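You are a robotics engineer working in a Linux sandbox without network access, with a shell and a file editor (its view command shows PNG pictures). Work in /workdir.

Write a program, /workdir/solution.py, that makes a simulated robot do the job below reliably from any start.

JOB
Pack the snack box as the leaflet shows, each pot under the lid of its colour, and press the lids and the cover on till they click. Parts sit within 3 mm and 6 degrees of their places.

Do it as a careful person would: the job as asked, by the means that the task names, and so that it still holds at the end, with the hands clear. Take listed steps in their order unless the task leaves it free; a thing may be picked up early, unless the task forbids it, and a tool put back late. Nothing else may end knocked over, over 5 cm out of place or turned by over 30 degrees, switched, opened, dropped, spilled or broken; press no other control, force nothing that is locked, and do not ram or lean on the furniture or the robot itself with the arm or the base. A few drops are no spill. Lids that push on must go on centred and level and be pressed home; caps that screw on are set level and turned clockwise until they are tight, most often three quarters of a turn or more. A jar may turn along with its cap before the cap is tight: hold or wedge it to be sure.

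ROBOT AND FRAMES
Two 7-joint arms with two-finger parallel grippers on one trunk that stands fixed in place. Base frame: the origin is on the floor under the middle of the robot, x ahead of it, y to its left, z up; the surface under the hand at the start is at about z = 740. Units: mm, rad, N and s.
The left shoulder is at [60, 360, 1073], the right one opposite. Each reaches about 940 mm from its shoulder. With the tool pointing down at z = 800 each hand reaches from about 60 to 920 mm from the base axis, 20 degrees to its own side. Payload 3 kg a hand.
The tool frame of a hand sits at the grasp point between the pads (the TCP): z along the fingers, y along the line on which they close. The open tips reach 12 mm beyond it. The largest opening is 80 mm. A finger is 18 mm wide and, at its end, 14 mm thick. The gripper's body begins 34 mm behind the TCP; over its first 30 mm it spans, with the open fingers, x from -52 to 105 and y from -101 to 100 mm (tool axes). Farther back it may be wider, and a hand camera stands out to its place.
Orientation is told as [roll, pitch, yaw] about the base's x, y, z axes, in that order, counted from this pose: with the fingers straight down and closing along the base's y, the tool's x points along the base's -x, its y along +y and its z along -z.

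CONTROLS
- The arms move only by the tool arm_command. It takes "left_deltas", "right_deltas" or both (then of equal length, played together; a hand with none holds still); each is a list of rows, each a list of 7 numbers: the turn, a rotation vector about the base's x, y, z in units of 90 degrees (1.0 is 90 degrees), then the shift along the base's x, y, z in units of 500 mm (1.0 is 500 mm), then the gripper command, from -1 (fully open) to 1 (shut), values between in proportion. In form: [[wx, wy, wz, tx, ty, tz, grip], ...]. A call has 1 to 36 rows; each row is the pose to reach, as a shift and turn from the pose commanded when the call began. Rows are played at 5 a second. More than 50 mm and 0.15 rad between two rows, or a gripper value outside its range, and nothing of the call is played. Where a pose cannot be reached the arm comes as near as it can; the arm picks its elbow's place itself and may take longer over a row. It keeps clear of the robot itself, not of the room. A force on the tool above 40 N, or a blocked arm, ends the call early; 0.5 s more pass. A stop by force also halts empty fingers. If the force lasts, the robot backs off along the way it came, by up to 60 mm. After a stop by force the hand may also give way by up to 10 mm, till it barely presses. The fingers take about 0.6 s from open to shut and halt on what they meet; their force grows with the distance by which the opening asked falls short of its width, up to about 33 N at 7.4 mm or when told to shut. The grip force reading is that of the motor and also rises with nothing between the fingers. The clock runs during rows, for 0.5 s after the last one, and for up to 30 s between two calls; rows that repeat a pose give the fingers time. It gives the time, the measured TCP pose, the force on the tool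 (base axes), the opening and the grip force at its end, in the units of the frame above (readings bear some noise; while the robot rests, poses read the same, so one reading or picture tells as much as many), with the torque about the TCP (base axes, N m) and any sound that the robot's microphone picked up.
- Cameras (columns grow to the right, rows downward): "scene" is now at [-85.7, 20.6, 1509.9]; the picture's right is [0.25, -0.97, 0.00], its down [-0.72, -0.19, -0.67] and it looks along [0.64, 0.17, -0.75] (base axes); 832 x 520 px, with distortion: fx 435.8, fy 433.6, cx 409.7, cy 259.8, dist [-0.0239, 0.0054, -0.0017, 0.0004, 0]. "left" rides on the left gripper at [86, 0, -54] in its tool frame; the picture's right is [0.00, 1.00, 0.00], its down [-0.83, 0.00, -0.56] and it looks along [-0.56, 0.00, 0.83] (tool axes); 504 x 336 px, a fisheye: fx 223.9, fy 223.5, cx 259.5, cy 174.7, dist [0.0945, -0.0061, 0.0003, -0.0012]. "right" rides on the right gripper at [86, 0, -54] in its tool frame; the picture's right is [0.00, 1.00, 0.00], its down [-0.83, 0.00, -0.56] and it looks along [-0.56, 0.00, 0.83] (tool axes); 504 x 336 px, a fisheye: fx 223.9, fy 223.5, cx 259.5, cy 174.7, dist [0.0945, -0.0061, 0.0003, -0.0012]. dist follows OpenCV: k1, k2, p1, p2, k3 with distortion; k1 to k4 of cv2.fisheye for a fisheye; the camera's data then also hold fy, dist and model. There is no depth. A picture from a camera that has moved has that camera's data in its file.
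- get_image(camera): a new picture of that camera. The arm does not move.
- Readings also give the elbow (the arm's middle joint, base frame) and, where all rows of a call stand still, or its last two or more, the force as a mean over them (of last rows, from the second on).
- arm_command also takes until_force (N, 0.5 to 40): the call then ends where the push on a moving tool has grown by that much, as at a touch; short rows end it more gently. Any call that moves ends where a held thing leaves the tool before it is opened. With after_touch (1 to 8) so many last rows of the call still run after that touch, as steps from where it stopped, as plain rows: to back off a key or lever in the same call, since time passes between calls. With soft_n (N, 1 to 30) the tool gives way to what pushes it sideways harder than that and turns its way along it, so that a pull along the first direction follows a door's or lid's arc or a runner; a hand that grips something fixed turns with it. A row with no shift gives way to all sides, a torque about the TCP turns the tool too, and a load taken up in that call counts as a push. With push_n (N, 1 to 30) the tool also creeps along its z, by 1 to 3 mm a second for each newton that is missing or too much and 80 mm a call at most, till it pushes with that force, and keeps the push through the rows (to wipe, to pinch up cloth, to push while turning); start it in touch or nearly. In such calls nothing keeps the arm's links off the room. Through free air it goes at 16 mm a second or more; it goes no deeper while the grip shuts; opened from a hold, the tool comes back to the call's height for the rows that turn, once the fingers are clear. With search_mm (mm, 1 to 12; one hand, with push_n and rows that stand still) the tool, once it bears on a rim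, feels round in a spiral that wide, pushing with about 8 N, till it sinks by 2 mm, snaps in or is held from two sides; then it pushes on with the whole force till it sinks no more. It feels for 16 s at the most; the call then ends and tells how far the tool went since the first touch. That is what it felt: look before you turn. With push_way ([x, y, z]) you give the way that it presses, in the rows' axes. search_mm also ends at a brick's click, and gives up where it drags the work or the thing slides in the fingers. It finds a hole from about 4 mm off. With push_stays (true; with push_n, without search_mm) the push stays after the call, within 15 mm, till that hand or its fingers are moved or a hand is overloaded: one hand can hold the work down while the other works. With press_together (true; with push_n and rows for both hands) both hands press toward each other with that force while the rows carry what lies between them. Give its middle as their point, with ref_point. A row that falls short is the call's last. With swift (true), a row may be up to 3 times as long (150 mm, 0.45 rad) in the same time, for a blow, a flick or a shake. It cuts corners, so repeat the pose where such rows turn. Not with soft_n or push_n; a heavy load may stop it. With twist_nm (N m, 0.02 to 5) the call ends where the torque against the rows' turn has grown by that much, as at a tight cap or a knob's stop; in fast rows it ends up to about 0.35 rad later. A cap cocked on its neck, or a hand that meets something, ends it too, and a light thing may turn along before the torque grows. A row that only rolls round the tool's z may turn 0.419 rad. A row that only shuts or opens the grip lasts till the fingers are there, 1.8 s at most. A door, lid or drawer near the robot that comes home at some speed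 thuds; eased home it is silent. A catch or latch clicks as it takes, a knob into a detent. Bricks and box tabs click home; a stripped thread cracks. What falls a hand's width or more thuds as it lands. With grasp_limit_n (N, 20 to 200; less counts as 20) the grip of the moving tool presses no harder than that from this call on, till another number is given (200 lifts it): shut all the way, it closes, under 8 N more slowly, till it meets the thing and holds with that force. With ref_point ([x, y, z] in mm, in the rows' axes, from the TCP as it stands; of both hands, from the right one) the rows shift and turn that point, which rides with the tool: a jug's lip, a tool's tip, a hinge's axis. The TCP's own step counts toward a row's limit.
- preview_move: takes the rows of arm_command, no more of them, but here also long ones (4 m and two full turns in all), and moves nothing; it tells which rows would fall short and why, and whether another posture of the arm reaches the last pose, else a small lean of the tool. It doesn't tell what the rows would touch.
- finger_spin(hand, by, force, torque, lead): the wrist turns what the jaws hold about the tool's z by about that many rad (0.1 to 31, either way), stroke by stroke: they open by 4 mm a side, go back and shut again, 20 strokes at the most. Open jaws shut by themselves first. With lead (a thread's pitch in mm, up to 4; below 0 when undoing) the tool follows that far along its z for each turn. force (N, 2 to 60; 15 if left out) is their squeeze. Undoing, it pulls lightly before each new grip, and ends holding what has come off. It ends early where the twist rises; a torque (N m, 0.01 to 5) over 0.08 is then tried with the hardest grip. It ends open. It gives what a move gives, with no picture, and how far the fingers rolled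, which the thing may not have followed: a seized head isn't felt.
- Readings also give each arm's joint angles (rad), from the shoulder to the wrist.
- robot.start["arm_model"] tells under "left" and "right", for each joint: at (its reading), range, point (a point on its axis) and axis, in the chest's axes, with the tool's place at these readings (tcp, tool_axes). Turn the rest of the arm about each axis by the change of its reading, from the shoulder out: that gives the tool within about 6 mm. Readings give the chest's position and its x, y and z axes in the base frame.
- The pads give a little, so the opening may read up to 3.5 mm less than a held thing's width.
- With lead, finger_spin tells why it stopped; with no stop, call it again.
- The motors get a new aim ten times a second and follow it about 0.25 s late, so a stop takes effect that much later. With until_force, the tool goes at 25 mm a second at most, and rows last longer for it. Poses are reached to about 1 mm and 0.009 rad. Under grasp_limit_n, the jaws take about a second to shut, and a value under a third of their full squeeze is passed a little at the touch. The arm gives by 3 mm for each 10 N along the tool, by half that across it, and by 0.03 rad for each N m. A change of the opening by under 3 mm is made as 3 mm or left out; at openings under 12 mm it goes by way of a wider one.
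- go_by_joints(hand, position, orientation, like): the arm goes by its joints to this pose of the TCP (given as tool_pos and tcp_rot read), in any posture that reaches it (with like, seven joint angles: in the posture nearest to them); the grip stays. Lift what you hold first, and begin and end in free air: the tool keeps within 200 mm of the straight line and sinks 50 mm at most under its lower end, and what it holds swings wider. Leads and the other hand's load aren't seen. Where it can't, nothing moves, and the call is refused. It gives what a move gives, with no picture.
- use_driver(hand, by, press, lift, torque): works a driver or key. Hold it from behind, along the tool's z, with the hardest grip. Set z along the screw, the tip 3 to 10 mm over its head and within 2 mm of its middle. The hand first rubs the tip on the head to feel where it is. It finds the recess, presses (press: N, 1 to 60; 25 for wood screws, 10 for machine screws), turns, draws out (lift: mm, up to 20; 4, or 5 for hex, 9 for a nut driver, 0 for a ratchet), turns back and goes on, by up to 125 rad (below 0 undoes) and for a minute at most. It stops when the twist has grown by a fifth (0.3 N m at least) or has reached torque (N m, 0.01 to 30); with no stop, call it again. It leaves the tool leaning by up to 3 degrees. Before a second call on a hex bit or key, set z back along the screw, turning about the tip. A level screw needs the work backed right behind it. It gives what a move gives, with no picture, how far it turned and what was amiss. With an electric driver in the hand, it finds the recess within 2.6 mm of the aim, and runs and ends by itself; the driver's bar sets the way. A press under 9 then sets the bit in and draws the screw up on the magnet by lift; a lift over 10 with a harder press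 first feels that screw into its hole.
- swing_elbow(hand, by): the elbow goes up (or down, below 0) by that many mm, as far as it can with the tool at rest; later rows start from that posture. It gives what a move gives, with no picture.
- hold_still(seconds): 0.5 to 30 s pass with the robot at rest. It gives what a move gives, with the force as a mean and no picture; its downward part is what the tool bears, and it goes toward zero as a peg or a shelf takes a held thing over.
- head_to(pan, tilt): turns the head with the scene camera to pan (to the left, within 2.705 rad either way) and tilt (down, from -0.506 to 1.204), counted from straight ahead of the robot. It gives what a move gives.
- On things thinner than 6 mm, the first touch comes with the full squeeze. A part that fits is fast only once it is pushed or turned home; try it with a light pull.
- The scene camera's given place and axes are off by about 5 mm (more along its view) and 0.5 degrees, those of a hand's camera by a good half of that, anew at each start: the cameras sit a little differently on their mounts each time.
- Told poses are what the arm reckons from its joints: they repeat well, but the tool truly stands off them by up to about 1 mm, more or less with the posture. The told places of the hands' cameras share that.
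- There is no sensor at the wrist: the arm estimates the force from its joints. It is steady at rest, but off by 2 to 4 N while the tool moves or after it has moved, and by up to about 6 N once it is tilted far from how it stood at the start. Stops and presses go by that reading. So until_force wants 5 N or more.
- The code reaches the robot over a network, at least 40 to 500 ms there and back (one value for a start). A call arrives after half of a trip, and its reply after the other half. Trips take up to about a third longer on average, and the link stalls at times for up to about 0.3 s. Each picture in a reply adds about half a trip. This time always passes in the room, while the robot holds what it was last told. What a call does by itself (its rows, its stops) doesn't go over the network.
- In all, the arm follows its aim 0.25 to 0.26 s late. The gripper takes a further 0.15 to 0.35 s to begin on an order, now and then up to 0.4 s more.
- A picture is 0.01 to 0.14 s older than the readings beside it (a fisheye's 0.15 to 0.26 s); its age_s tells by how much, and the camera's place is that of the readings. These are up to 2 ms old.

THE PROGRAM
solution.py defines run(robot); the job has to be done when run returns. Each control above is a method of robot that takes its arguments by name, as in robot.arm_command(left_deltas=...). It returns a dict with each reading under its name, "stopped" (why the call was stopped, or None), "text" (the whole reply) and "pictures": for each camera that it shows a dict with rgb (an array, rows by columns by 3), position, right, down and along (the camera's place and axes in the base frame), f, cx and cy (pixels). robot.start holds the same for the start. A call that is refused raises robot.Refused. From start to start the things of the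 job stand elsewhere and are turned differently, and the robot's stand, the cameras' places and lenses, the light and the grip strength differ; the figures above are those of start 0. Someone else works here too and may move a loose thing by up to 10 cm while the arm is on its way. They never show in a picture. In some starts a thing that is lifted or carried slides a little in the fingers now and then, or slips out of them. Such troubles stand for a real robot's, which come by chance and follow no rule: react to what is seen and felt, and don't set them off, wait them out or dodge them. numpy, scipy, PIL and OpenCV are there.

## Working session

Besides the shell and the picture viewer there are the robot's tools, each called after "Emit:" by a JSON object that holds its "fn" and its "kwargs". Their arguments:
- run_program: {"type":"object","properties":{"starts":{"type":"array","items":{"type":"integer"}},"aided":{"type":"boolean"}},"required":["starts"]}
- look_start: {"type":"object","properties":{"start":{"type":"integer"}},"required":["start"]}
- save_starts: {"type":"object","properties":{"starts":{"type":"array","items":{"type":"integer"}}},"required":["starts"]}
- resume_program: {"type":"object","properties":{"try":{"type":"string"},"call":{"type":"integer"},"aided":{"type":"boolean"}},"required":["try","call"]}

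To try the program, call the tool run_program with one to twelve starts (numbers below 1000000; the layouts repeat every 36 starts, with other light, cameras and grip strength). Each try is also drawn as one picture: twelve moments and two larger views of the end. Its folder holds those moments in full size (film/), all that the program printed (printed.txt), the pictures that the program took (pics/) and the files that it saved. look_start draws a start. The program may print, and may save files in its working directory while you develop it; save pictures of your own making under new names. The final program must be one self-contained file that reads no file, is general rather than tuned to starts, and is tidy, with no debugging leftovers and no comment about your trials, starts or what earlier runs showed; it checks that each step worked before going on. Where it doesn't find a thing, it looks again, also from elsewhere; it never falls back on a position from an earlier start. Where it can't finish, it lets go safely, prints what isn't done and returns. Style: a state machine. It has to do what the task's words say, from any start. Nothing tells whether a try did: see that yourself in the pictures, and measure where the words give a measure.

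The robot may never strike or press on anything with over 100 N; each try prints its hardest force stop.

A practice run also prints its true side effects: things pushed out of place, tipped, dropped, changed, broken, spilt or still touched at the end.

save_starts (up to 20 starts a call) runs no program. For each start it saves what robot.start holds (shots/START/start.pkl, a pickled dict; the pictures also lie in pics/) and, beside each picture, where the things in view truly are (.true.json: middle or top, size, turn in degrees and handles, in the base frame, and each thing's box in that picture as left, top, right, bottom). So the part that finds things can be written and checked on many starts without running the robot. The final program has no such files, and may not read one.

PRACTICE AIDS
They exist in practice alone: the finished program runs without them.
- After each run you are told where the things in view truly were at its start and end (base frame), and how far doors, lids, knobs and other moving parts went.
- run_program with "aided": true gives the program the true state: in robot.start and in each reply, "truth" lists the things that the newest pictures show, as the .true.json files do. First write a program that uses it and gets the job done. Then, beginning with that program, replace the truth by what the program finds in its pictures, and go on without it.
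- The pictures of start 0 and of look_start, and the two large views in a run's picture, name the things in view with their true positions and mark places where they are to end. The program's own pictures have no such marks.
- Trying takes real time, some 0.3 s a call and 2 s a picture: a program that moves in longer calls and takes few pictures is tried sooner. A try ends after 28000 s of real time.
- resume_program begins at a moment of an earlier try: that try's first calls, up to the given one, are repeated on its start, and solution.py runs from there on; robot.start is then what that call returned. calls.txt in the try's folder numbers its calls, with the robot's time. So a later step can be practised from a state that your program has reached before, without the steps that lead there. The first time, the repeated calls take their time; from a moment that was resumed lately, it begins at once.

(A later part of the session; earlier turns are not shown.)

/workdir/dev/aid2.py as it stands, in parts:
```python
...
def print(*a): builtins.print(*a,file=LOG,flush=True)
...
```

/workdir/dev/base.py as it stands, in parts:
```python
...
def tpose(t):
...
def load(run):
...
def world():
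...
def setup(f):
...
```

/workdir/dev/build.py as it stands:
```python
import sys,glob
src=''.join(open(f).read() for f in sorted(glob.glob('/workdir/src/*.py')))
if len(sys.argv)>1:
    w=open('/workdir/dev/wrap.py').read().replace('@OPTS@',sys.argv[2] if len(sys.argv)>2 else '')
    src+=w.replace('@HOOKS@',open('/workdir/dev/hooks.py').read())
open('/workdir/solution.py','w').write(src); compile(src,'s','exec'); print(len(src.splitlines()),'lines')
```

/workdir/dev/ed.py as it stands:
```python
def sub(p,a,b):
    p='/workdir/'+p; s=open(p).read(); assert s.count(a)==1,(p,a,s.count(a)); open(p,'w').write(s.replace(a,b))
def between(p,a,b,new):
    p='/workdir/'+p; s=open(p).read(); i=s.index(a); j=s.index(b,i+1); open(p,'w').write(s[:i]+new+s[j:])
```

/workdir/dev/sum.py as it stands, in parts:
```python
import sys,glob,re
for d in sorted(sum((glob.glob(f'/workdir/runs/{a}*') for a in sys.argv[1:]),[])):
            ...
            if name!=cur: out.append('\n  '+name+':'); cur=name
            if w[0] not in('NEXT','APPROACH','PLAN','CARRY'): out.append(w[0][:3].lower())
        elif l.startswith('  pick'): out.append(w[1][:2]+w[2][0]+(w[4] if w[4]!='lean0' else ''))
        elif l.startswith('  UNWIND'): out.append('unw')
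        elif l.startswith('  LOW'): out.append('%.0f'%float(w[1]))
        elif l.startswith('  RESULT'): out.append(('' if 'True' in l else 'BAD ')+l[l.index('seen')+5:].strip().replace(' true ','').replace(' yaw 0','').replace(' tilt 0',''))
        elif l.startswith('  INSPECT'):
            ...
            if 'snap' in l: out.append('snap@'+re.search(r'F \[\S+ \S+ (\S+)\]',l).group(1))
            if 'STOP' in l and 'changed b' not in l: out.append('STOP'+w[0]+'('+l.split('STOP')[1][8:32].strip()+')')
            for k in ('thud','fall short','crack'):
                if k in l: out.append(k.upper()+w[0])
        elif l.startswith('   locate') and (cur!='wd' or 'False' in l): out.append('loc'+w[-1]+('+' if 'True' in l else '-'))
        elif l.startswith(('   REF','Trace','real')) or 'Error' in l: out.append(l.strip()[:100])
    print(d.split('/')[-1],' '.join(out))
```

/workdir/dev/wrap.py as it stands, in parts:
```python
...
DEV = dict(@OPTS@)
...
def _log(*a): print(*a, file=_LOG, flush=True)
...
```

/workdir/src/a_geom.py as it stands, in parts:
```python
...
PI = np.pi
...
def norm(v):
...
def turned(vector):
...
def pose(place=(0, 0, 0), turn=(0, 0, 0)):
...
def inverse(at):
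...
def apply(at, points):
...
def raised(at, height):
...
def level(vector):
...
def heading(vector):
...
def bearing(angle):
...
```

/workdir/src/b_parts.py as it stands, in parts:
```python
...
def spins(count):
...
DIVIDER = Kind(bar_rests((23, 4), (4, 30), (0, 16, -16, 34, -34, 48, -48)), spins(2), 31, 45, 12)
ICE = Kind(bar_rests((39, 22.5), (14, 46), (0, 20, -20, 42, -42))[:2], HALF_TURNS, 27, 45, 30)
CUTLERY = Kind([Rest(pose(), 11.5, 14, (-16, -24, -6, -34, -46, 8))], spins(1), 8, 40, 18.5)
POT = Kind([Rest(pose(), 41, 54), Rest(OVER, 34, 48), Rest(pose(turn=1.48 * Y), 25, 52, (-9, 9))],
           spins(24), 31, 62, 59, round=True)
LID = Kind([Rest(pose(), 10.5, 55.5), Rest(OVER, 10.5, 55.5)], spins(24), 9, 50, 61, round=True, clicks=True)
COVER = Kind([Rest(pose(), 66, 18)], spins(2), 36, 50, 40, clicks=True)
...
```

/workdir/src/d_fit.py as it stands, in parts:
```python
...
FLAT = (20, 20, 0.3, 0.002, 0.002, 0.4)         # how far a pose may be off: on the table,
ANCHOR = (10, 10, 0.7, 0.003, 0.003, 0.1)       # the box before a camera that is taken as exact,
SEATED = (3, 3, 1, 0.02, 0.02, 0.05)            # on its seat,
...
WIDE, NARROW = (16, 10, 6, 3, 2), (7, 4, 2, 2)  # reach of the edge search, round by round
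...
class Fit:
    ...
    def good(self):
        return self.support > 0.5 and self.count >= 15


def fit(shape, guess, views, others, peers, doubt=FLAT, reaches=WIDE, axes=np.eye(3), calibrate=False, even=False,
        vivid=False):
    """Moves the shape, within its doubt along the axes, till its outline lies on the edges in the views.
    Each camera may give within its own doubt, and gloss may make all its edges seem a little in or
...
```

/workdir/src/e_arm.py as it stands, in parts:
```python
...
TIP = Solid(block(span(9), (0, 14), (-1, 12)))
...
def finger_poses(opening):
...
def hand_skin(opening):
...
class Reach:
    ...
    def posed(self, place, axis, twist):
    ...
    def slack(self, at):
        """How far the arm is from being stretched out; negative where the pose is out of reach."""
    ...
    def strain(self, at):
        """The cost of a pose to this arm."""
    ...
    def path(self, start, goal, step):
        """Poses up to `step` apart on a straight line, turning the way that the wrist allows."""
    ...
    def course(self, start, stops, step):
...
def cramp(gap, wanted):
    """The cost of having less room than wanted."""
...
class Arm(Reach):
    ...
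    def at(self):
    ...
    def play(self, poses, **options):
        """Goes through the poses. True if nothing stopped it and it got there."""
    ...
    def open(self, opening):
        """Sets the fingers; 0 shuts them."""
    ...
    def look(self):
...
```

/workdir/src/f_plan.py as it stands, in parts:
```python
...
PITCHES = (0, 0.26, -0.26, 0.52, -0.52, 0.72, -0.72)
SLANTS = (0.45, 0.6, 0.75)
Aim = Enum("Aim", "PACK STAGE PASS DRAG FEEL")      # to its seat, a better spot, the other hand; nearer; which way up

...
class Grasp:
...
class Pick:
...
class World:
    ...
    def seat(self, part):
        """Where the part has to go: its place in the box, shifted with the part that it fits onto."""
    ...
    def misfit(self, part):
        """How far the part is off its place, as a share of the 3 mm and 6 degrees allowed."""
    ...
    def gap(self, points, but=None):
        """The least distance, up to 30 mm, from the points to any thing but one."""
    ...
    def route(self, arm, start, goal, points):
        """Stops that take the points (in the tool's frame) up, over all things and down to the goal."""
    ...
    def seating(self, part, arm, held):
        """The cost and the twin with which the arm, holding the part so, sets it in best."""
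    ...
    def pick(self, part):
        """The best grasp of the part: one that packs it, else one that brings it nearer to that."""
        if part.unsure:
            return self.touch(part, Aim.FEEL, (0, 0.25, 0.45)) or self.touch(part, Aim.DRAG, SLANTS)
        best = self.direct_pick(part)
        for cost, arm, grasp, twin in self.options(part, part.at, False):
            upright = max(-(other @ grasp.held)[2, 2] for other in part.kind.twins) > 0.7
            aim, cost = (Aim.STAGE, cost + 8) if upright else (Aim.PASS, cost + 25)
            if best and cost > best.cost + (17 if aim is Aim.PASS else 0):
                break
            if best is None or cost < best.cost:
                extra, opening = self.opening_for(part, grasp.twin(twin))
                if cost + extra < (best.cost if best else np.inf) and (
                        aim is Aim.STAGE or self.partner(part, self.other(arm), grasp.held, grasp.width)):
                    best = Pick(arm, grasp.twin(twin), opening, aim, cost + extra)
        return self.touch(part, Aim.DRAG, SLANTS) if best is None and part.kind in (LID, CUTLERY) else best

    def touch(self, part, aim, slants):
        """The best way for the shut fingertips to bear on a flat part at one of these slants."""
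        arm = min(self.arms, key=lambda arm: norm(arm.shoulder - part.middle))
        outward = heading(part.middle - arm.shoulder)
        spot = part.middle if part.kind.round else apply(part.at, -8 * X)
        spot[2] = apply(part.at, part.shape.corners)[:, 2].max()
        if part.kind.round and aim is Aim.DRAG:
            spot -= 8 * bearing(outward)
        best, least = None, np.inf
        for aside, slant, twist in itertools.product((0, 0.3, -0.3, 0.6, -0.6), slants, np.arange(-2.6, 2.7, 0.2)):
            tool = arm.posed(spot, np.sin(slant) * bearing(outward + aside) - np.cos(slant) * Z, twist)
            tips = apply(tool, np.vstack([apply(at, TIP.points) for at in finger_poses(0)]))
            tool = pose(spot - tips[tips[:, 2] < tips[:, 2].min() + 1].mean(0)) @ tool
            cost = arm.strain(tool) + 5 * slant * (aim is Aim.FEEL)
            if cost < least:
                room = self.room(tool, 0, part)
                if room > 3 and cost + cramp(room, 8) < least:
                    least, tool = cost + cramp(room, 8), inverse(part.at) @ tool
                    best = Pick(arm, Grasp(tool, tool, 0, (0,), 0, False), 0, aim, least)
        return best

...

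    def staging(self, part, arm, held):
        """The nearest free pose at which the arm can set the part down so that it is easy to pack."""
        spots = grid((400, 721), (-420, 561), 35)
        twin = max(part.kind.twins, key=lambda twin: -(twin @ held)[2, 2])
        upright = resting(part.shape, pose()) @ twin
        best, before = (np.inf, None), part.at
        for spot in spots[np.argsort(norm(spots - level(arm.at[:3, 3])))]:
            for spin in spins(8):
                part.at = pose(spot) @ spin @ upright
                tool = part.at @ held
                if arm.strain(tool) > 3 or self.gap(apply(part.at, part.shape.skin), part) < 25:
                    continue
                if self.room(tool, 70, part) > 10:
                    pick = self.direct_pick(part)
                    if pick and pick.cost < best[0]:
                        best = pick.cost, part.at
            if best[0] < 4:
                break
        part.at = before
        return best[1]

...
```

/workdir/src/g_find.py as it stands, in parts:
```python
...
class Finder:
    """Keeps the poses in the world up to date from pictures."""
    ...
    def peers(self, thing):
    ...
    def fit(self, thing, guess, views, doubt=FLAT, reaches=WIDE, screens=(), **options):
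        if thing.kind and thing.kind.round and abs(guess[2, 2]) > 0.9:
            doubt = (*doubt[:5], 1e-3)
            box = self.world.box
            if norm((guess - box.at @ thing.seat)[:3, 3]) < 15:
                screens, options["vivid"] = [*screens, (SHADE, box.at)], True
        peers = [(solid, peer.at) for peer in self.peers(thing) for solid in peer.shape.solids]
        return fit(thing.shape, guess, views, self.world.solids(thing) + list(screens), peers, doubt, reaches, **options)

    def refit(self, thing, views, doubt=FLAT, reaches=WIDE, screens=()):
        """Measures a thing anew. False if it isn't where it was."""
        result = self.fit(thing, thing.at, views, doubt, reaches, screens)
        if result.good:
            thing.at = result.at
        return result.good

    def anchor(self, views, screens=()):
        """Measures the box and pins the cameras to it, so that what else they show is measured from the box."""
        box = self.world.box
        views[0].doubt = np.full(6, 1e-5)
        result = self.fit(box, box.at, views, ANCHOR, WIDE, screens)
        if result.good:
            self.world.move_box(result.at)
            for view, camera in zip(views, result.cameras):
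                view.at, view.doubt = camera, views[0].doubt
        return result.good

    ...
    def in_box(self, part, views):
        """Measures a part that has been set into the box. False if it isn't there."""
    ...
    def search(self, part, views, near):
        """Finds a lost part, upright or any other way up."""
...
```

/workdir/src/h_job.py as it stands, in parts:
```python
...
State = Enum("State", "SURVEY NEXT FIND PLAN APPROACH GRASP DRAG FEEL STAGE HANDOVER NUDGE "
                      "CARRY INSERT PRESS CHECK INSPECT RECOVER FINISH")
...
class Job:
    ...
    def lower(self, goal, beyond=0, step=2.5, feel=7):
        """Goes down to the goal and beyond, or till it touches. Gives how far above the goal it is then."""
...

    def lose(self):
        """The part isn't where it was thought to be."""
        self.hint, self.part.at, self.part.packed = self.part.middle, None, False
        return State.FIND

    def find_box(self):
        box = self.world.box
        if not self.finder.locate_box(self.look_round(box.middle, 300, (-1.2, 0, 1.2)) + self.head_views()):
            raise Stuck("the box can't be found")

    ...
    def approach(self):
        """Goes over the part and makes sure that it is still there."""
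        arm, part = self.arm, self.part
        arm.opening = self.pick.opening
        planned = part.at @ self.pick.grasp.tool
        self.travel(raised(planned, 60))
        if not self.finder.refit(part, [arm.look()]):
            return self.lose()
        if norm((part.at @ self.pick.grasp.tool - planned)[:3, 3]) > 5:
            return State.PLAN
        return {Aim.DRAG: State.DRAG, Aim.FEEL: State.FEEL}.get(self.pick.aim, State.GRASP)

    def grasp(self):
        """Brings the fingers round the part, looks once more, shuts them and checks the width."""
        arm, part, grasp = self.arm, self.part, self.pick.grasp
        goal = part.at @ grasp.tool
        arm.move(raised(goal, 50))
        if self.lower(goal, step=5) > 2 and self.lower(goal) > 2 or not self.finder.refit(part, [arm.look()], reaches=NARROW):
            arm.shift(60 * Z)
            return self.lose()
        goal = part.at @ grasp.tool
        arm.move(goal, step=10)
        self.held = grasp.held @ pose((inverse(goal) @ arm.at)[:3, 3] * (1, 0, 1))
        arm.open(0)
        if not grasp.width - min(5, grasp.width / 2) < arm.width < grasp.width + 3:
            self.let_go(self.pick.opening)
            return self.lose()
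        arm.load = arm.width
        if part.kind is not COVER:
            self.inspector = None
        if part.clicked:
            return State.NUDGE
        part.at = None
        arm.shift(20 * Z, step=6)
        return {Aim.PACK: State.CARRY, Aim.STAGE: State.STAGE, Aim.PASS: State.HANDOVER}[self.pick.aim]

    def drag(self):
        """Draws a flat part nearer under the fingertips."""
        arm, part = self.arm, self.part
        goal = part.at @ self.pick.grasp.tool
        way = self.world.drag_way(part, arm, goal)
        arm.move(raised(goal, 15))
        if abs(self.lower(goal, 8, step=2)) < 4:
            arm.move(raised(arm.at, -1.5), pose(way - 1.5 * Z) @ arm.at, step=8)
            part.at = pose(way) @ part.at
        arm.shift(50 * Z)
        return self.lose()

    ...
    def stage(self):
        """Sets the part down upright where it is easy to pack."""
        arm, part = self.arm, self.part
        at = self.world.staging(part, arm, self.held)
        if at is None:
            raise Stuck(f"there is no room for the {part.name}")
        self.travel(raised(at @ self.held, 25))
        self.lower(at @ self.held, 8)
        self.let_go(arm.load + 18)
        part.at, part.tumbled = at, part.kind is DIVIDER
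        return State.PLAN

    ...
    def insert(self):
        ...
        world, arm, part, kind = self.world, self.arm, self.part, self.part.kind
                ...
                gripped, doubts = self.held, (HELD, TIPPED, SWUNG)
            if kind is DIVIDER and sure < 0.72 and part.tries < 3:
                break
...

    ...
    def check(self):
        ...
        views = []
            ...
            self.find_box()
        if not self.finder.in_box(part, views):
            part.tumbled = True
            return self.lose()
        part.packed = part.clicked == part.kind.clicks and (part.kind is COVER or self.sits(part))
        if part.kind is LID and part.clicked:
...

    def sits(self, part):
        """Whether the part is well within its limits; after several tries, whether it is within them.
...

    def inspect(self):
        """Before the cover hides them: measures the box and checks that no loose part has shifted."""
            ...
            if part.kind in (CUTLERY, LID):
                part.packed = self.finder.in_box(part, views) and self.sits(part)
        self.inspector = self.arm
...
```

View /workdir/v/a.png

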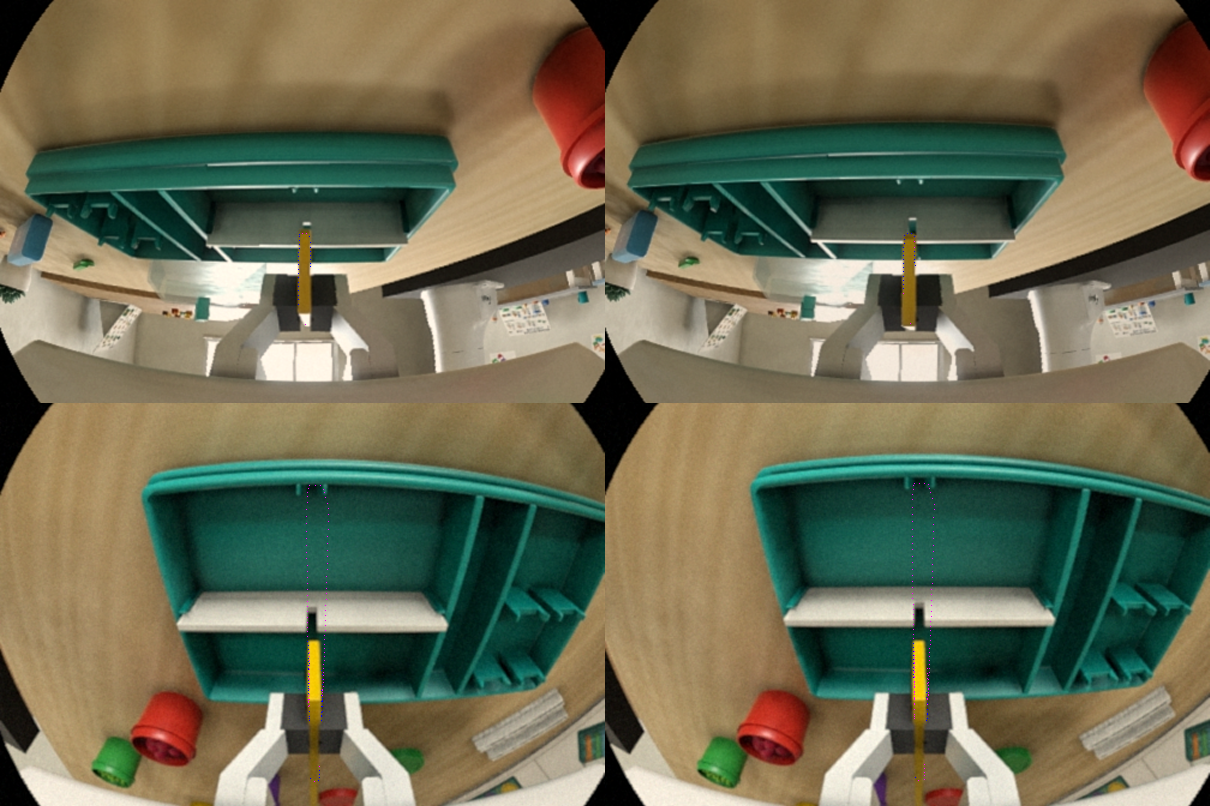

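```bash
cd /workdir; awk '/^PLAN spoon/{c++} c>=1&&c<=3' runs/021_start8/log.txt | grep -E "fit spoon|locate|^[A-Z]| w " | cut -c1-112 | grep -vE "^    #.* l 1[0-9] " | head -36; cd dev; cat > t6.py <<'E'
exec(open('base.py').read())
res={}
for run in sorted(os.path.basename(p) for p in glob.glob('/workdir/runs/01[4-7]_*')+glob.glob('/workdir/runs/021_*') if os.path.exists(p+'/log.pkl')):
    V,F=load(run); n=0
    for f in F:
        if f[0].endswith('divider') and not f[6] and len(f[1])==1 and f[2][2,3]<748 and f[2][2,2]>0.99 and n<8:
            n+=1; W,t=setup(f); v=V[f[1][0]]
            if t.name not in v.T: continue
            tp=tpose(v.T[t.name])
            if abs((inverse(tp)@f[2])[1,3])>5: continue
            e0=(inverse(tp)@f[2])[0,3]
            if abs(e0)>4: continue
            res.setdefault('guess',[]).append(e0)
            for name,d,ev in (('now',20,0),('even',20,1),('1.5',1.5,0),('both',1.5,1),('0.5',0.5,0)):
                r=Finder(W).fit(t,f[2],[v],(d,)+FLAT[1:],axes=f[2][:3,:3],even=ev)
                res.setdefault(name,[]).append((inverse(tp)@r.at)[0,3]); res.setdefault(name+' s',[]).append(r.support)
for k,v in res.items(): v=np.sort(np.abs(v)); print(k,len(v),'mean %.2f'%v.mean(),(v[:5] if k.endswith(' s') else v[-5:]).round(2))
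E
python3 t6.py
```

```text
PLAN spoon left #104 t223
APPROACH spoon left #104 t223
   fit spoon v[38] s0.92 n73 moved [-1.3 1.7 -0.1] err [-0.2 -0.3 -0.0] yaw -0.1 tilt 0/0 
GRASP spoon left #106 t227
    #107 l 3 d [-1.3 1.8 -10.1] -> [901.0 359.7 806.8] F [0.8 1.9 3.0] w 36.1 J [-0.1 1.2 0.2]  
   fit spoon v[39] s0.46 n46 moved [-0.6 0.8 -0.1] err [-0.8 0.5 -0.2] yaw 0.3 tilt 0/0 
    #110 l 9 d [0.0 0.0 60.0] -> [901.2 359.8 816.9] F [-0.9 2.2 -0.3] w 36.1 J [-0.1 1.1 0.2]  
FIND spoon left #110 t234
    #111 l 20 d [-76.6 -75.0 97.1] -> [824.5 285.3 914.2] F [-0.2 0.8 0.6] w 36.1 J [0.3 0.9 -0.3]  
   locate spoon True  [0.93 0.59 0.48 0.39 0.46] err [0.1 -1.5 -0.0] yaw -0.0 tilt 0/0 0s
PLAN spoon left #116 t247
APPROACH spoon left #116 t247
   fit spoon v[43] s0.92 n74 moved [-0.3 1.0 -0.0] err [-0.1 -0.6 -0.1] yaw -0.1 tilt 0/0 
GRASP spoon left #118 t251
    #119 l 3 d [-0.2 0.8 -10.1] -> [901.1 359.8 806.7] F [-0.4 2.3 0.7] w 36.1 J [-0.1 1.1 0.1]  
   fit spoon v[44] s0.41 n46 moved [-1.8 -0.4 -0.1] err [-1.9 -0.9 -0.2] yaw -1.2 tilt 0/0 
    #122 l 9 d [0.0 0.0 60.0] -> [901.1 359.5 816.4] F [1.4 2.0 -0.3] w 36.1 J [-0.1 1.1 0.1]  
FIND spoon left #122 t258
    #123 l 20 d [-76.6 -75.0 97.1] -> [825.3 284.9 913.5] F [0.4 2.0 -1.3] w 36.1 J [0.3 0.9 -0.4]  
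   locate spoon True  [0.93 0.55 0.47 0.39 0.46] err [0.5 -1.7 0.0] yaw -0.1 tilt 0/0 0s
PLAN spoon left #128 t270
APPROACH spoon left #128 t270
   fit spoon v[48] s0.93 n74 moved [-0.3 1.1 -0.1] err [0.2 -0.6 -0.0] yaw -0.1 tilt 0/0 
GRASP spoon left #130 t274
    #131 l 3 d [-0.2 1.0 -10.1] -> [901.4 360.1 807.2] F [1.1 3.6 1.2] w 36.1 J [-0.1 1.1 0.1]  
   fit spoon v[49] s0.52 n46 moved [-0.4 0.9 -0.2] err [-0.3 0.3 -0.2] yaw 0.6 tilt 0/0 
    #134 l 3 d [-0.7 0.7 -0.1] -> [901.2 360.3 756.5] F [1.2 1.7 2.6] w 36.1 J [-0.1 1.3 0.1]  
    #135 l 7 d [0.0 0.0 0.0] -> [901.1 360.3 756.4] F [1.2 1.7 2.5] w 12.9 J [-0.1 1.3 0.1]  
    #136 l 6 d [0.0 0.0 20.0] -> [901.4 360.2 776.6] F [1.6 1.8 1.8] w 12.9 J [-0.1 1.2 0.1]  
STAGE spoon left #136 t285
    #137 l 21 d [-168.1 7.7 5.2] -> [733.2 368.2 781.8] F [0.5 0.8 -0.7] w 12.9 J [-0.3 1.1 0.3]  
    #139 l 7 d [0.0 0.0 0.0] -> [733.2 368.0 756.8] F [0.6 -1.0 0.1] w 31.0 J [-0.3 1.1 0.3]  
    #140 l 7 d [0.0 0.0 40.0] -> [732.6 368.0 796.8] F [0.9 0.4 -0.6] w 31.0 J [-0.3 1.0 0.4]  
guess 57 mean 0.77 [1.87 1.93 2.   2.05 3.31]
now 57 mean 1.19 [ 2.06  3.3   3.59  4.21 10.04]
now s 57 mean 0.95 [0.77 0.79 0.79 0.79 0.79]
even 57 mean 1.37 [ 2.84  3.39  4.    4.32 10.37]
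even s 57 mean 0.94 [0.56 0.61 0.63 0.7  0.72]
1.5 57 mean 0.80 [1.85 1.85 1.88 1.93 3.14]
1.5 s 57 mean 0.94 [0.74 0.75 0.77 0.79 0.8 ]
both 57 mean 1.02 [2.09 2.11 2.48 3.37 3.37]
both s 57 mean 0.92 [0.45 0.56 0.6  0.62 0.65]
0.5 57 mean 0.76 [1.77 1.82 1.96 1.98 3.32]
0.5 s 57 mean 0.93 [0.73 0.75 0.77 0.79 0.8 ]
```

```bash
cd /workdir && python3 - <<'E'
exec(open('/workdir/dev/ed.py').read())
A='src/e_arm.py'; J='src/h_job.py'; G='src/g_find.py'; P='src/f_plan.py'; B='src/b_parts.py'; D='src/d_fit.py'
# cover: the box behind its handle is veiled
sub(G,'''for peer in self.peers(thing) for solid in peer.shape.solids]''','''for peer in self.peers(thing) for solid in peer.shape.solids
                 if thing.kind is not COVER]''')
between(G,'''    def refit(self''','''    def anchor(self''','''    def refit(self, thing, views, doubt=FLAT, reaches=WIDE, screens=()):
        """Measures a thing anew, if it still is where it was."""
        result = self.fit(thing, thing.at, views, doubt, reaches, screens, axes=frame_of(thing.at))
        if result.good:
            thing.at = result.at
        return result

''')
sub(G,'''axes=frame_of(thing.at))''','''axes=turned(heading(thing.at[:3, 0]) * Z))''')
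sub(D,'''ANCHOR = (''','''EDGE_ON = (0.7, 20, 0.3, 0.002, 0.002, 0.4)     # a divider seen along its length,
ANCHOR = (''')
sub(B,"spins(24), 31","spins(48), 31"); sub(B,"spins(24), 9","spins(48), 9")
sub(J,'''        if not self.finder.refit(part, [arm.look()]):
            return self.lose()''','''        if not self.glance(WIDE).good:
            return self.lose()''')
sub(J,'''        if self.lower(goal, step=5) > 2 and self.lower(goal) > 2 or not self.finder.refit(part, [arm.look()], reaches=NARROW):''',
'''        if self.lower(goal, step=5) > 2 and self.lower(goal) > 2 or self.glance(NARROW).absent:''')
sub(D,'''        return self.support > 0.5 and self.count >= 15
''','''        return self.support > 0.5 and self.count >= 15

    @property
    def absent(self):
        return self.support < 0.25 and self.count >= 15
''')
between(J,'''    def lose(self):''','''    def find_box(self):''','''    def glance(self, reaches):
        """Measures the part under the hand."""
        part = self.part
        doubt = EDGE_ON if part.kind is DIVIDER and abs(part.at[2, 2]) > 0.9 else FLAT
        return self.finder.refit(part, [self.arm.look()], doubt, reaches)

    def lose(self):
        """The part isn't quite where it was thought to be."""
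        if self.part.clicked:
            return State.CHECK
        self.hint, self.part.at, self.part.packed = self.part.middle, None, False
        return State.FIND

''')
sub(J,'''        part.at, part.tumbled = at, part.kind is DIVIDER
        return State.PLAN''','''        part.at, part.tumbled = at, part.kind is DIVIDER
        return self.lose()''')
sub(J,'''            if kind is DIVIDER and sure < 0.72 and part.tries < 3:''','''            if sure < (0.72 if kind is DIVIDER and part.tries < 3 else 0.25):''')
sub(J,'''        if not self.finder.in_box(part, views):
            part.tumbled = True
            return self.lose()
        part.packed = part.clicked == part.kind.clicks and (part.kind is COVER or self.sits(part))''','''        if not self.finder.in_box(part, views):
            part.tumbled, part.clicked = True, False
            return self.lose()
        part.packed = part.clicked == part.kind.clicks and (part.kind is COVER or self.sits(part, 0.6))''')
between(J,'''    def sits(self, part):''','''    def inspect''','''    def sits(self, part, share):
        """Whether the part is within that share of its limits; after several tries, whether it is within them.
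        An open pot may be farther off, since it is centred once it has its lid."""
        return self.world.misfit(part) < (1.3 if part.kind is POT else share if part.tries < 5 else 1)

''')
sub(J,"self.finder.in_box(part, views) and self.sits(part)","self.finder.in_box(part, views) and self.sits(part, 0.8)")
# dragging in any direction
sub(P,'''        return self.touch(part, Aim.DRAG, SLANTS) if best is None and part.kind in (LID, CUTLERY) else best''','''        return best or self.touch(part, Aim.DRAG)''')
sub(P,'''self.touch(part, Aim.FEEL, (0, 0.25, 0.45)) or self.touch(part, Aim.DRAG, SLANTS)''','''self.touch(part, Aim.FEEL) or self.touch(part, Aim.DRAG)''')
sub(P,'''SLANTS = (0.45, 0.6, 0.75)
''','')
between(P,'''    def touch(self, part, aim, slants):''','''    def staging(''','''    def touch(self, part, aim):
        """The best way for the shut fingertips to bear on the top of a part."""
        arm = min(self.arms, key=lambda arm: norm(arm.shoulder - part.middle))
        outward = heading(part.middle - arm.shoulder)
        spot = apply(part.at, -8 * X) if part.kind is CUTLERY else part.middle
        spot[2] = apply(part.at, part.shape.corners)[:, 2].max()
        slants = (0, 0.25, 0.45) if aim is Aim.FEEL else (0, 0.25, 0.45, 0.6, 0.75)
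        best, least = None, np.inf
        for slant, aside, twist in itertools.product(slants, (0, 0.3, -0.3, 0.6, -0.6), np.arange(-2.6, 2.7, 0.2)):
            tool = arm.posed(spot, np.sin(slant) * bearing(outward + aside) - np.cos(slant) * Z, twist)
            tips = apply(tool, np.vstack([apply(at, TIP.points) for at in finger_poses(0)]))
            tool = pose(spot - tips[tips[:, 2] < tips[:, 2].min() + 1].mean(0)) @ tool
            cost = arm.strain(tool) + 3 * slant
            if cost < least:
                room = self.room(tool, 0, part)
                if room > 1 and cost + cramp(room, 8) < least:
                    least, tool = cost + cramp(room, 8), inverse(part.at) @ tool
                    best = Pick(arm, Grasp(tool, tool, 0, (0,), 0, False), 0, aim, least)
        return best

    def drag_way(self, part, arm, tool):
        """A free way along the table that ends with room round the part and within easy reach."""
        own, hand = apply(part.at, part.shape.skin), apply(tool, hand_skin(0))
        start = min(0, self.gap(own, part))

        def merit(way):
            free = min(min(self.gap(own + share * way, part) - start, self.gap(hand + share * way, part) - 2)
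                       for share in np.linspace(0.2, 1, 5))
            far = norm(level(part.middle + way - arm.shoulder))
            return (40 * min(free, 0) + 3 * self.gap(own + way, part) - max(far - 700, 380 - (part.middle + way)[0], 0)
                    - 0.1 * norm(way) - 1000 * (arm.slack(pose(way) @ tool) < 0))

        along = heading(part.at[:3, 0])
        return max((length * bearing(along + turn * PI / 12) for length in (40, 70, 100, 140) for turn in range(24)),
                   key=merit)

''')
sub(P,"nearer; which way up","out of a tight spot; which way up") if False else None
sub(J,'''"""Draws a flat part nearer under the fingertips."""''','''"""Draws a part that no grasp gets at nearer, or into the open, under the fingertips."""''')
sub(J,'''        if abs(self.lower(goal, 8, step=2)) < 4:''','''        if self.lower(goal, 14, step=2) < 5:''')
E
sed -n '/    def drag(self)/,/    def feel/p' src/h_job.py; cd dev; python3 plan36.py 5 8 27 3; python3 - <<'E'
exec(open('base.py').read())
V,F=load('021_start0'); f=F[-1]; W,t=setup(f); t.at=f[3]; t.tumbled=True
W.parts[0].packed=True
t0=time.time(); pk=W.pick(t); print(pk.aim,pk.arm.side,pk.cost,time.time()-t0); way=W.drag_way(t,pk.arm,t.at@pk.grasp.tool); print(way,time.time()-t0)
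t.at=pose(way)@t.at; pk=W.pick(t); print(pk.aim,pk.arm.side,pk.cost,time.time()-t0)
E
```

```text
    def drag(self):
        """Draws a part that no grasp gets at nearer, or into the open, under the fingertips."""
        arm, part = self.arm, self.part
        goal = part.at @ self.pick.grasp.tool
        way = self.world.drag_way(part, arm, goal)
        arm.move(raised(goal, 15))
        if self.lower(goal, 14, step=2) < 5:
            arm.move(raised(arm.at, -1.5), pose(way - 1.5 * Z) @ arm.at, step=8)
            part.at = pose(way) @ part.at
        arm.shift(50 * Z)
        return self.lose()

    def feel(self):
5 5s spoon: DRAG l c8 ln43 sk0 x2 sl9 rm13 | red lid: STAGE r c9 ln0 sk0 x-0 sl116 rm11 ->139
8 3s spoon: STAGE l c13 ln30 sk0 x-26 sl21 rm11 ->209 | green lid: STAGE r c11 ln15 sk0 x-0 sl30 rm11 ->87 | purple lid: STAGE r c19 ln30 sk0 x-1 sl1 rm4 ->215
27 2s green lid: STAGE r c16 ln41 sk0 x-2 sl12 rm8 ->196
3 2s yellow divider: PACK r c18 ln30 sk0 x50 sl2 rm2 | fork: STAGE l c22 ln41 sk26 x10 sl15 rm7 ->255
Aim.PASS left 28.75533818518067 0.4126143455505371
[37.80777618 92.57738417  0.        ] 1.229827880859375
Aim.PASS left 26.73554302678861 1.3233866691589355
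```

```bash
cd /workdir && cat > dev/hook_drop.py <<'E'
_DROPPED = set(); _RNG = None
def _before_carry(job):
    global _RNG
    part, arm = job.part, job.arm
    if _RNG is None: _RNG = np.random.default_rng(int(abs(job.robot.start['right_tool_pos'][0]) * 10) + DEV.get('seed', 0))
    if part.name in _DROPPED or _RNG.random() > (0.9 if part.kind in (DIVIDER, ICE, COVER) else 0.6): _DROPPED.add(part.name); return
    _DROPPED.add(part.name)
    twin = job.world.seating(part, arm, job.held)[1]
    if twin is None: return
    held = twin @ job.held; goal = raised(job.world.seat(part) @ held, part.kind.hover)
    pts = np.vstack([hand_skin(arm.width), apply(inverse(job.held), part.shape.skin)])
    poses = arm.course(arm.aim, job.world.route(arm, arm.at, goal, pts), 22)
    k = max(2, int(len(poses) * _RNG.uniform(0.1, 1.0)))
    _log('  DROP at %d/%d' % (k, len(poses)))
    poses = poses[:k + 3]; head, tail = poses[:-5], poses[-5:]
    if head: arm.play(head)
    arm.opening = min(80, arm.load + 20); arm.load = 0
    arm.play(tail + tail[-1:] * 4)
    raise Dropped
E
cp dev/hook_drop.py dev/hooks.py; python3 - <<'E'
exec(open('/workdir/dev/ed.py').read())
sub('dev/sum.py',"""        elif l.startswith('  UNWIND')""","""        elif l.startswith('  DROP'): out.append('DROP')
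        elif l.startswith('  UNWIND')""")
sub('dev/sum.py',"""            for k in ('thud','fall short','crack'):""","""            for k in ('fall short','crack'):""")
sub('dev/sum.py',"""out.append('loc'+w[-1]+('+' if 'True' in l else '-'))""","""out.append('loc'+('+' if 'True' in l else '-')+(re.search(r'tilt (\\S+)',l).group(1) if 'tumbled' in l and 'tilt' in l else ''))""")
sub('dev/sum.py',"""l[l.index('seen')+5:].strip().replace(' true ','').replace(' yaw 0','').replace(' tilt 0',''))""","""w[w.index('misfit')+1])""")
sub('dev/sum.py',"""not in('NEXT','APPROACH','PLAN','CARRY')""","""not in('NEXT','APPROACH','PLAN','CARRY','GRASP','CHECK')""")
sub('dev/sum.py',"""'STOP'+w[0]+'('+l.split('STOP')[1][8:32].strip()+')'""","""'SLIP' if 'held thing left' in l else 'STOP'+w[0]+'('+l.split('STOP')[1][8:32].strip()+')'""")
sub('dev/sum.py',"""    print(d.split('/')[-1],' '.join(out))""","""    T=' '.join(out).split('\\n'); keep=[t[:420] for t in T if os.environ.get('ALL') or not re.fullmatch(r'  \\w+: (sur )?(PA[lr]\\S* ins )?(unw )?(ST[lr]\\S* -?[01] sta -?[01] fin loc\\+ )?PA[lr]\\S* (unw )?-?[01] (unw )?ins ((\\d+ )?-?\\d ){1,2}(pre \\d snap\\S+ )?(unw )?0\\.\\d+ ',t)]
    print(d.split('/')[-1],'\\n'.join(keep))""")
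sub('dev/sum.py','import sys,glob,re','import sys,glob,re,os')
E
python3 dev/build.py dev; python3 dev/sum.py 021_start5
```

```text
1869 lines
021_start5 
  spo: DRllean43 dra -2 fin loc+ STllean30 0 sta 0 PAl -0 ins 0 0.32 
  yp: PAl fin loc+ PAl -0 ins 1 0.79 
  pp: PAl 0 SLIP rec fin loc+0/0 loc+0/0 PAl 0 ins 1 0.98 
  rl: STr -0 sta -0 PAl -0 ins 2 pre 1 snap@19.4 0.18 
  gl: PAr -0 ins 2 pre 2 snap@22.0 BAD 0.69 PAl -0 nud 0 0.28 
  cov: PAl ins PAl unw -0 SLIP rec fin loc+0/0 loc+0/0 PAl 0 ins 2 pre 1 snap@17.9 fin loc- loc- loc- fin real 964 cpu 40
```

Emit:
{"fn": "run_program", "kwargs": {"starts": [0,3,7,12], "aided": true}}

```text
start 0: the program ran to its end; ended at 815 s after 438 calls; force stops 0; side effects: none; picture: runs/022_start0/film.png
truly, at the start (base frame, mm): teal snack box middle [617.0, 211.0, 757.0], turned -94.0 degrees; white divider middle [751.0, 222.0, 759.0], turned -84.0 degrees; yellow divider middle [795.0, 227.0, 759.0], turned -84.0 degrees; ice pack middle [808.0, 382.0, 763.0], turned 19.0 degrees; green toddler spoon middle [904.0, 605.0, 746.0], turned -136.0 degrees; orange toddler fork middle [800.0, 585.0, 746.0], turned -173.0 degrees; red snack pot middle [705.0, -218.0, 762.0], turned 54.0 degrees; green snack pot middle [832.0, -81.0, 762.0], turned 99.0 degrees; yellow snack pot middle [824.0, 77.0, 762.0], turned 81.0 degrees; purple snack pot middle [474.0, 62.0, 762.0], turned -39.0 degrees; red pot lid middle [478.0, 153.0, 745.0], turned -178.0 degrees; green pot lid middle [818.0, -249.0, 745.0], turned -178.0 degrees; yellow pot lid middle [704.0, -32.0, 745.0], turned -115.0 degrees; purple pot lid middle [510.0, -201.0, 745.0], turned -136.0 degrees; snack box cover middle [593.0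, 460.0, 776.0], turned -172.0 degrees; small drainer middle [773.0, 224.0, 746.0], turned -84.0 degrees
truly, at the end (base frame, mm): teal snack box middle [619.0, 213.0, 757.0], turned -94.0 degrees; white divider middle [622.0, 261.0, 759.0], turned -94.0 degrees; yellow divider middle [622.0, 261.0, 759.0], turned 176.0 degrees; ice pack middle [618.0, 182.0, 767.0], turned 86.0 degrees; green toddler spoon middle [616.0, 148.0, 774.0], turned -94.0 degrees; orange toddler fork middle [614.0, 117.0, 774.0], turned 87.0 degrees; red snack pot middle [699.0, 42.0, 766.0], turned 160.0 degrees; green snack pot middle [832.0, -81.0, 762.0], turned 99.0 degrees; yellow snack pot middle [824.0, 77.0, 762.0], turned 81.0 degrees; purple snack pot middle [474.0, 62.0, 762.0], turned -39.0 degrees; red pot lid middle [478.0, 153.0, 745.0], turned -178.0 degrees; green pot lid middle [818.0, -249.0, 745.0], turned -178.0 degrees; yellow pot lid middle [704.0, -32.0, 745.0], turned -115.0 degrees; purple pot lid middle [510.0, -201.0, 745.0], turned -136.0 degrees; snack box cover middle [593.0, 460.0, 776.0], turned -172.0 degrees
Giving up: the red pot can't be turned upright
Not done: red pot, green pot, yellow pot, purple pot, red lid, green lid, yellow lid, purple lid, cover

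start 3: the program ran to its end; ended at 2272 s after 962 calls; force stops 0; side effects: none; picture: runs/022_start3/film.png
truly, at the start (base frame, mm): teal snack box middle [589.0, 126.0, 757.0], turned 25.0 degrees; white divider middle [798.0, 63.0, 759.0], turned -107.0 degrees; yellow divider middle [840.0, 50.0, 759.0], turned -107.0 degrees; ice pack middle [810.0, 287.0, 763.0], turned -40.0 degrees; green toddler spoon middle [798.0, 454.0, 746.0], turned 148.0 degrees; orange toddler fork middle [929.0, 386.0, 746.0], turned 143.0 degrees; red snack pot middle [491.0, -48.0, 762.0], turned 77.0 degrees; green snack pot middle [433.0, -183.0, 762.0], turned 145.0 degrees; yellow snack pot middle [559.0, -340.0, 762.0], turned 100.0 degrees; purple snack pot middle [595.0, -140.0, 762.0], turned 23.0 degrees; red pot lid middle [714.0, -163.0, 745.0], turned -179.0 degrees; green pot lid middle [719.0, -43.0, 745.0], turned -107.0 degrees; yellow pot lid middle [754.0, -310.0, 745.0], turned -152.0 degrees; purple pot lid middle [596.0, -441.0, 745.0], turned -172.0 degrees; snack box cover middle [589.0, 383.0, 776.0], turned -90.0 degrees
truly, at the end (base frame, mm): teal snack box middle [585.0, 118.0, 757.0], turned 25.0 degrees; white divider middle [541.0, 98.0, 759.0], turned 25.0 degrees; yellow divider middle [541.0, 98.0, 759.0], turned 115.0 degrees; ice pack middle [613.0, 131.0, 767.0], turned 25.0 degrees; green toddler spoon middle [645.0, 143.0, 774.0], turned 25.0 degrees; orange toddler fork middle [672.0, 159.0, 774.0], turned 25.0 degrees; red snack pot middle [498.0, 111.0, 766.0], turned -51.0 degrees; green snack pot middle [556.0, 139.0, 766.0], turned 134.0 degrees; yellow snack pot middle [523.0, 57.0, 766.0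], turned 140.0 degrees; purple snack pot middle [582.0, 83.0, 766.0], turned 49.0 degrees; red pot lid middle [498.0, 111.0, 786.0], turned -154.0 degrees; green pot lid middle [556.0, 139.0, 786.0], turned -112.0 degrees; yellow pot lid middle [523.0, 57.0, 786.0], turned -135.0 degrees; purple pot lid middle [582.0, 83.0, 786.0], turned 84.0 degrees; snack box cover middle [585.0, 118.0, 795.0], turned -155.0 degrees
The box is packed and closed.

start 7: the program ran to its end; ended at 1737 s after 795 calls; force stops 0; side effects: none; picture: runs/022_start7/film.png
truly, at the start (base frame, mm): teal snack box middle [503.0, 134.0, 757.0], turned -159.0 degrees; white divider middle [714.0, 153.0, 759.0], turned -85.0 degrees; yellow divider middle [758.0, 157.0, 759.0], turned -85.0 degrees; ice pack middle [676.0, 344.0, 763.0], turned -152.0 degrees; green toddler spoon middle [697.0, 540.0, 746.0], turned 117.0 degrees; orange toddler fork middle [784.0, 414.0, 746.0], turned 125.0 degrees; red snack pot middle [590.0, -135.0, 762.0], turned -73.0 degrees; green snack pot middle [675.0, -130.0, 762.0], turned -3.0 degrees; yellow snack pot middle [409.0, -31.0, 762.0], turned -45.0 degrees; purple snack pot middle [822.0, -251.0, 762.0], turned 75.0 degrees; red pot lid middle [829.0, -129.0, 745.0], turned 164.0 degrees; green pot lid middle [783.0, -23.0, 745.0], turned 114.0 degrees; yellow pot lid middle [619.0, -39.0, 745.0], turned -46.0 degrees; purple pot lid middle [493.0, -149.0, 745.0], turned 80.0 degrees; snack box cover middle [440.0, 395.0, 776.0], turned 51.0 degrees; small drainer middle [736.0, 155.0, 746.0], turned -85.0 degrees
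truly, at the end (base frame, mm): teal snack box middle [506.0, 135.0, 757.0], turned -159.0 degrees; white divider middle [552.0, 153.0, 759.0], turned 21.0 degrees; yellow divider middle [552.0, 153.0, 759.0], turned -69.0 degrees; ice pack middle [478.0, 124.0, 767.0], turned -159.0 degrees; green toddler spoon middle [446.0, 114.0, 774.0], turned -159.0 degrees; orange toddler fork middle [416.0, 101.0, 774.0], turned -159.0 degrees; red snack pot middle [594.0, 136.0, 766.0], turned -16.0 degrees; green snack pot middle [534.0, 112.0, 766.0], turned -16.0 degrees; yellow snack pot middle [570.0, 196.0, 766.0], turned 13.0 degrees; purple snack pot middle [508.0, 173.0, 766.0], turned 66.0 degrees; red pot lid middle [594.0, 136.0, 786.0], turned 172.0 degrees; green pot lid middle [534.0, 112.0, 786.0], turned -157.0 degrees; yellow pot lid middle [570.0, 196.0, 786.0], turned -103.0 degrees; purple pot lid middle [508.0, 173.0, 786.0], turned 173.0 degrees; snack box cover middle [451.0, 284.0, 808.0], turned 18.0 degrees
Giving up: the cover can't be found
Not done: cover

start 12: the program ran to its end; ended at 817 s after 389 calls; force stops 0; side effects: none; picture: runs/022_start12/film.png
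truly, at the start (base frame, mm): teal snack box middle [512.0, 128.0, 757.0], turned 108.0 degrees; white divider middle [663.0, 24.0, 759.0], turned -102.0 degrees; yellow divider middle [706.0, 15.0, 759.0], turned -102.0 degrees; ice pack middle [747.0, 235.0, 763.0], turned -2.0 degrees; green toddler spoon middle [635.0, 448.0, 746.0], turned -24.0 degrees; orange toddler fork middle [824.0, 463.0, 746.0], turned 25.0 degrees; red snack pot middle [492.0, -56.0, 762.0], turned 103.0 degrees; green snack pot middle [753.0, -201.0, 762.0], turned 69.0 degrees; yellow snack pot middle [456.0, -144.0, 762.0], turned -141.0 degrees; purple snack pot middle [398.0, -253.0, 762.0], turned 120.0 degrees; red pot lid middle [706.0, -312.0, 745.0], turned -8.0 degrees; green pot lid middle [683.0, -116.0, 745.0], turned 2.0 degrees; yellow pot lid middle [885.0, -175.0, 745.0], turned 60.0 degrees; purple pot lid middle [561.0, -240.0, 745.0], turned 79.0 degrees; snack box cover middle [482.0, 425.0, 776.0], turned 75.0 degrees; small drainer middle [684.0, 20.0, 746.0], turned -102.0 degrees
truly, at the end (base frame, mm): teal snack box middle [514.0, 126.0, 757.0], turned 108.0 degrees; white divider middle [529.0, 79.0, 759.0], turned -72.0 degrees; yellow divider middle [529.0, 79.0, 759.0], turned 18.0 degrees; ice pack middle [505.0, 155.0, 767.0], turned 108.0 degrees; green toddler spoon middle [494.0, 186.0, 774.0], turned 108.0 degrees; orange toddler fork middle [482.0, 217.0, 774.0], turned 108.0 degrees; red snack pot middle [509.0, 41.0, 766.0], turned 90.0 degrees; green snack pot middle [604.0, -60.0, 766.0], turned 58.0 degrees; yellow snack pot middle [456.0, -144.0, 762.0], turned -141.0 degrees; purple snack pot middle [398.0, -253.0, 762.0], turned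 120.0 degrees; red pot lid middle [706.0, -312.0, 745.0], turned -8.0 degrees; green pot lid middle [683.0, -116.0, 745.0], turned 2.0 degrees; yellow pot lid middle [885.0, -175.0, 745.0], turned 60.0 degrees; purple pot lid middle [561.0, -240.0, 745.0], turned 79.0 degrees; snack box cover middle [482.0, 425.0, 776.0], turned 75.0 degrees
Giving up: there is no room for the green pot
Not done: green pot, yellow pot, purple pot, red lid, green lid, yellow lid, purple lid, cover
```

```bash
cd /workdir && python3 dev/sum.py 022
```

```text
022_start0 
  wd: sur PAl 0 DROP rec fin PAllean15 0 ins 0 0 0.11 
  yd: PAl 0 DROP rec fin loc+100/101 loc+100/101 PAllean13 -0 han unw ins 9 4 fin loc+7/8 loc+8/8 PAllean8 unw 0 ins 15 0 0 0.10 
  ip: PAl -1 DROP rec fin loc+13/13 loc+13/13 PAllean13 0 ins 19 1 0.46 
  spo: STllean30 -0 sta -0 fin unw loc+ PAl -0 DROP rec fin loc+3/3 loc+3/3 PAllean3 0 ins 1 0.29 
  for: PAl -0 DROP rec fin loc+0/180 loc+0/180 PAl -0 ins 4 0.36 
  rp: STr 0 sta -0 fin unw loc+ PAl -0 DROP rec fin loc+85/86 loc+85/86 PAr 0 han fin 29 real 894 cpu 49
022_start12 
  yd: PAl 0 DROP rec fin loc+88/87 loc+88/87 PAllean19 0 han SLIP rec fin loc+87/86 loc+87/86 PAllean18 0 han unw ins 28 1 1 BAD 0.63 PAllean1 0 ins -0 -1 0.19 
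  ip: PAl 0 DROP rec fin loc+0/0 loc+0/0 PAl -0 ins 1 0.48 
  spo: PAl 0 DROP rec fin loc+0/0 loc+0/0 PAl -0 ins 1 0.34 
  for: PAl 0 DROP rec fin loc+0/0 unw loc+0/0 PAl 0 ins -0 0.25 
  rp: PAr fin loc+ PAr -0 SLIP rec fin loc+0/0 loc+0/0 PAr 0 ins 1 0.59 
  gp: PAr 0 DROP rec fin loc+85/86 loc+85/86 STrlean41 0 sta fin 28 real 875 cpu 36
022_start3 
  wd: sur PAllean4 0 DROP rec fin PAllean16 -0 han ins 22 3 2 unw 0.40 
  yd: PArlean30 -0 DROP rec fin loc+91/90 loc+91/90 PAllean18 0 han SLIP rec fin unw loc+90/90 loc+90/90 DRr dra -0 fin unw loc+90/90 loc+90/90 PAr unw -0 han ins 30 21 14 0 -1 BAD 1.18 PAr -0 ins 30 20 14 -0 -1 1.00 
  ip: PAl -0 SLIP rec fin loc+0/0 loc+0/0 PAl 0 DROP rec fin loc+90/90 loc+90/90 DRl dra 0 fin loc+90/90 loc+90/90 PAl 0 han sta unw 2 fin loc+ PAl unw 0 ins -1 0.11 
  spo: PAl 0 DROP rec fin loc+0/0 loc+0/0 PAl 0 ins 3 0.49 
  for: STllean41 0 sta SLIP rec fin loc+0/0 loc+0/0 STllean41 -0 sta 0 fin loc+ PAl -0 ins -1 0.46 
  rp: PAr 0 DROP rec fin loc+85/86 loc+85/86 STllean44 -0 sta 0 fin loc+ PAl 0 ins 0 0.55 
  gp: PAr 0 DROP rec fin loc+85/86 loc+85/86 PAr 0 han sta -0 fin loc+ PAr unw 0 ins 1 0.42 
  pp: PAr 0 DROP rec fin loc+0/0 loc+4/0 PArlean4 -0 ins 1 0.21 
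  rl: PAr -0 DROP rec fin loc+180/0 loc+180/0 FEr fee 0 PAr -0 ins 2 pre 2 snap@20.0 0.27 
  yl: PAr -0 DROP rec fin loc+0/0 loc+0/0 FEr fee 0 PAr -0 ins 3 pre 2 snap@18.1 BAD 0.78 PAllean1 0 nud 0 BAD 0.62 PAllean1 1 nud -0 0.51 
  pl: PAr -0 DROP rec fin loc+0/0 loc+0/0 FEr fee 0 PAr -0 ins 1 pre 1 snap@17.9 0.29 
  cov: PAl ins PAl 0 DROP rec fin loc+0/0 loc+0/0 PAl -0 ins 8 pre 2 snap@19.7 0.08 
  Non: fin real 1931 cpu 78
022_start7 
  wd: sur PAl -0 DROP rec fin PAl -0 ins -0 -0 0.07 
  yd: PAl -0 ins 29 20 -1 -1 0.31 
  ip: PAl 0 DROP rec fin loc+5/6 unw loc+6/6 PAllean6 -0 ins 2 0.21 
  gp: PAr fin loc+ PAr -0 ins 0 0.23 
  yp: PAl 0 DROP rec fin loc+0/0 loc+0/0 PAl 0 ins 1 0.55 
  pp: PAr 0 DROP rec fin loc+0/0 loc+0/0 PAr 0 ins 0 0.08 
  rl: STrlean15 0 sta 0 fin loc+ PAr 0 DROP rec fin loc+180/0 loc+180/0 FEr fee 0 PAr -0 ins 2 pre 1 snap@14.4 BAD 0.72 PAl -0 nud 0 BAD 1.33 PAllean1 -0 nud 0 0.37 
  gl: STrlean15 1 sta -0 fin loc+ PAl -1 DROP rec fin loc+0/0 loc+180/0 FEl fee 0 PAl 0 ins 0 pre -0 snap@20.7 BAD 0.70 PAl 0 nud 0 0.18 
  yl: PAl -0 DROP rec fin loc+19/23 loc+22/23 STllean8 0 sta 1 fin loc+ PAl 0 ins 1 pre 1 snap@21.3 BAD 0.92 PAllean2 0 nud 0 0.47 
  pl: PAr 0 ins 2 pre 1 snap@20.2 BAD 0.77 PAllean1 8 7 BAD 0.79 PAllean1 8 7 BAD 0.75 PAllean1 8 8 BAD 0.77 PAllean2 7 1 nud 1 0.60 
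  cov: PAl ins PAl -0 DROP rec fin loc+22/23 loc+22/23 DRl dra 1 fin loc+22/22 loc+21/22 DRl dra 1 fin loc+22/22 unw loc+22/22 DRl dra 1 fin loc- loc- loc- fin real 1590 cpu 89
```

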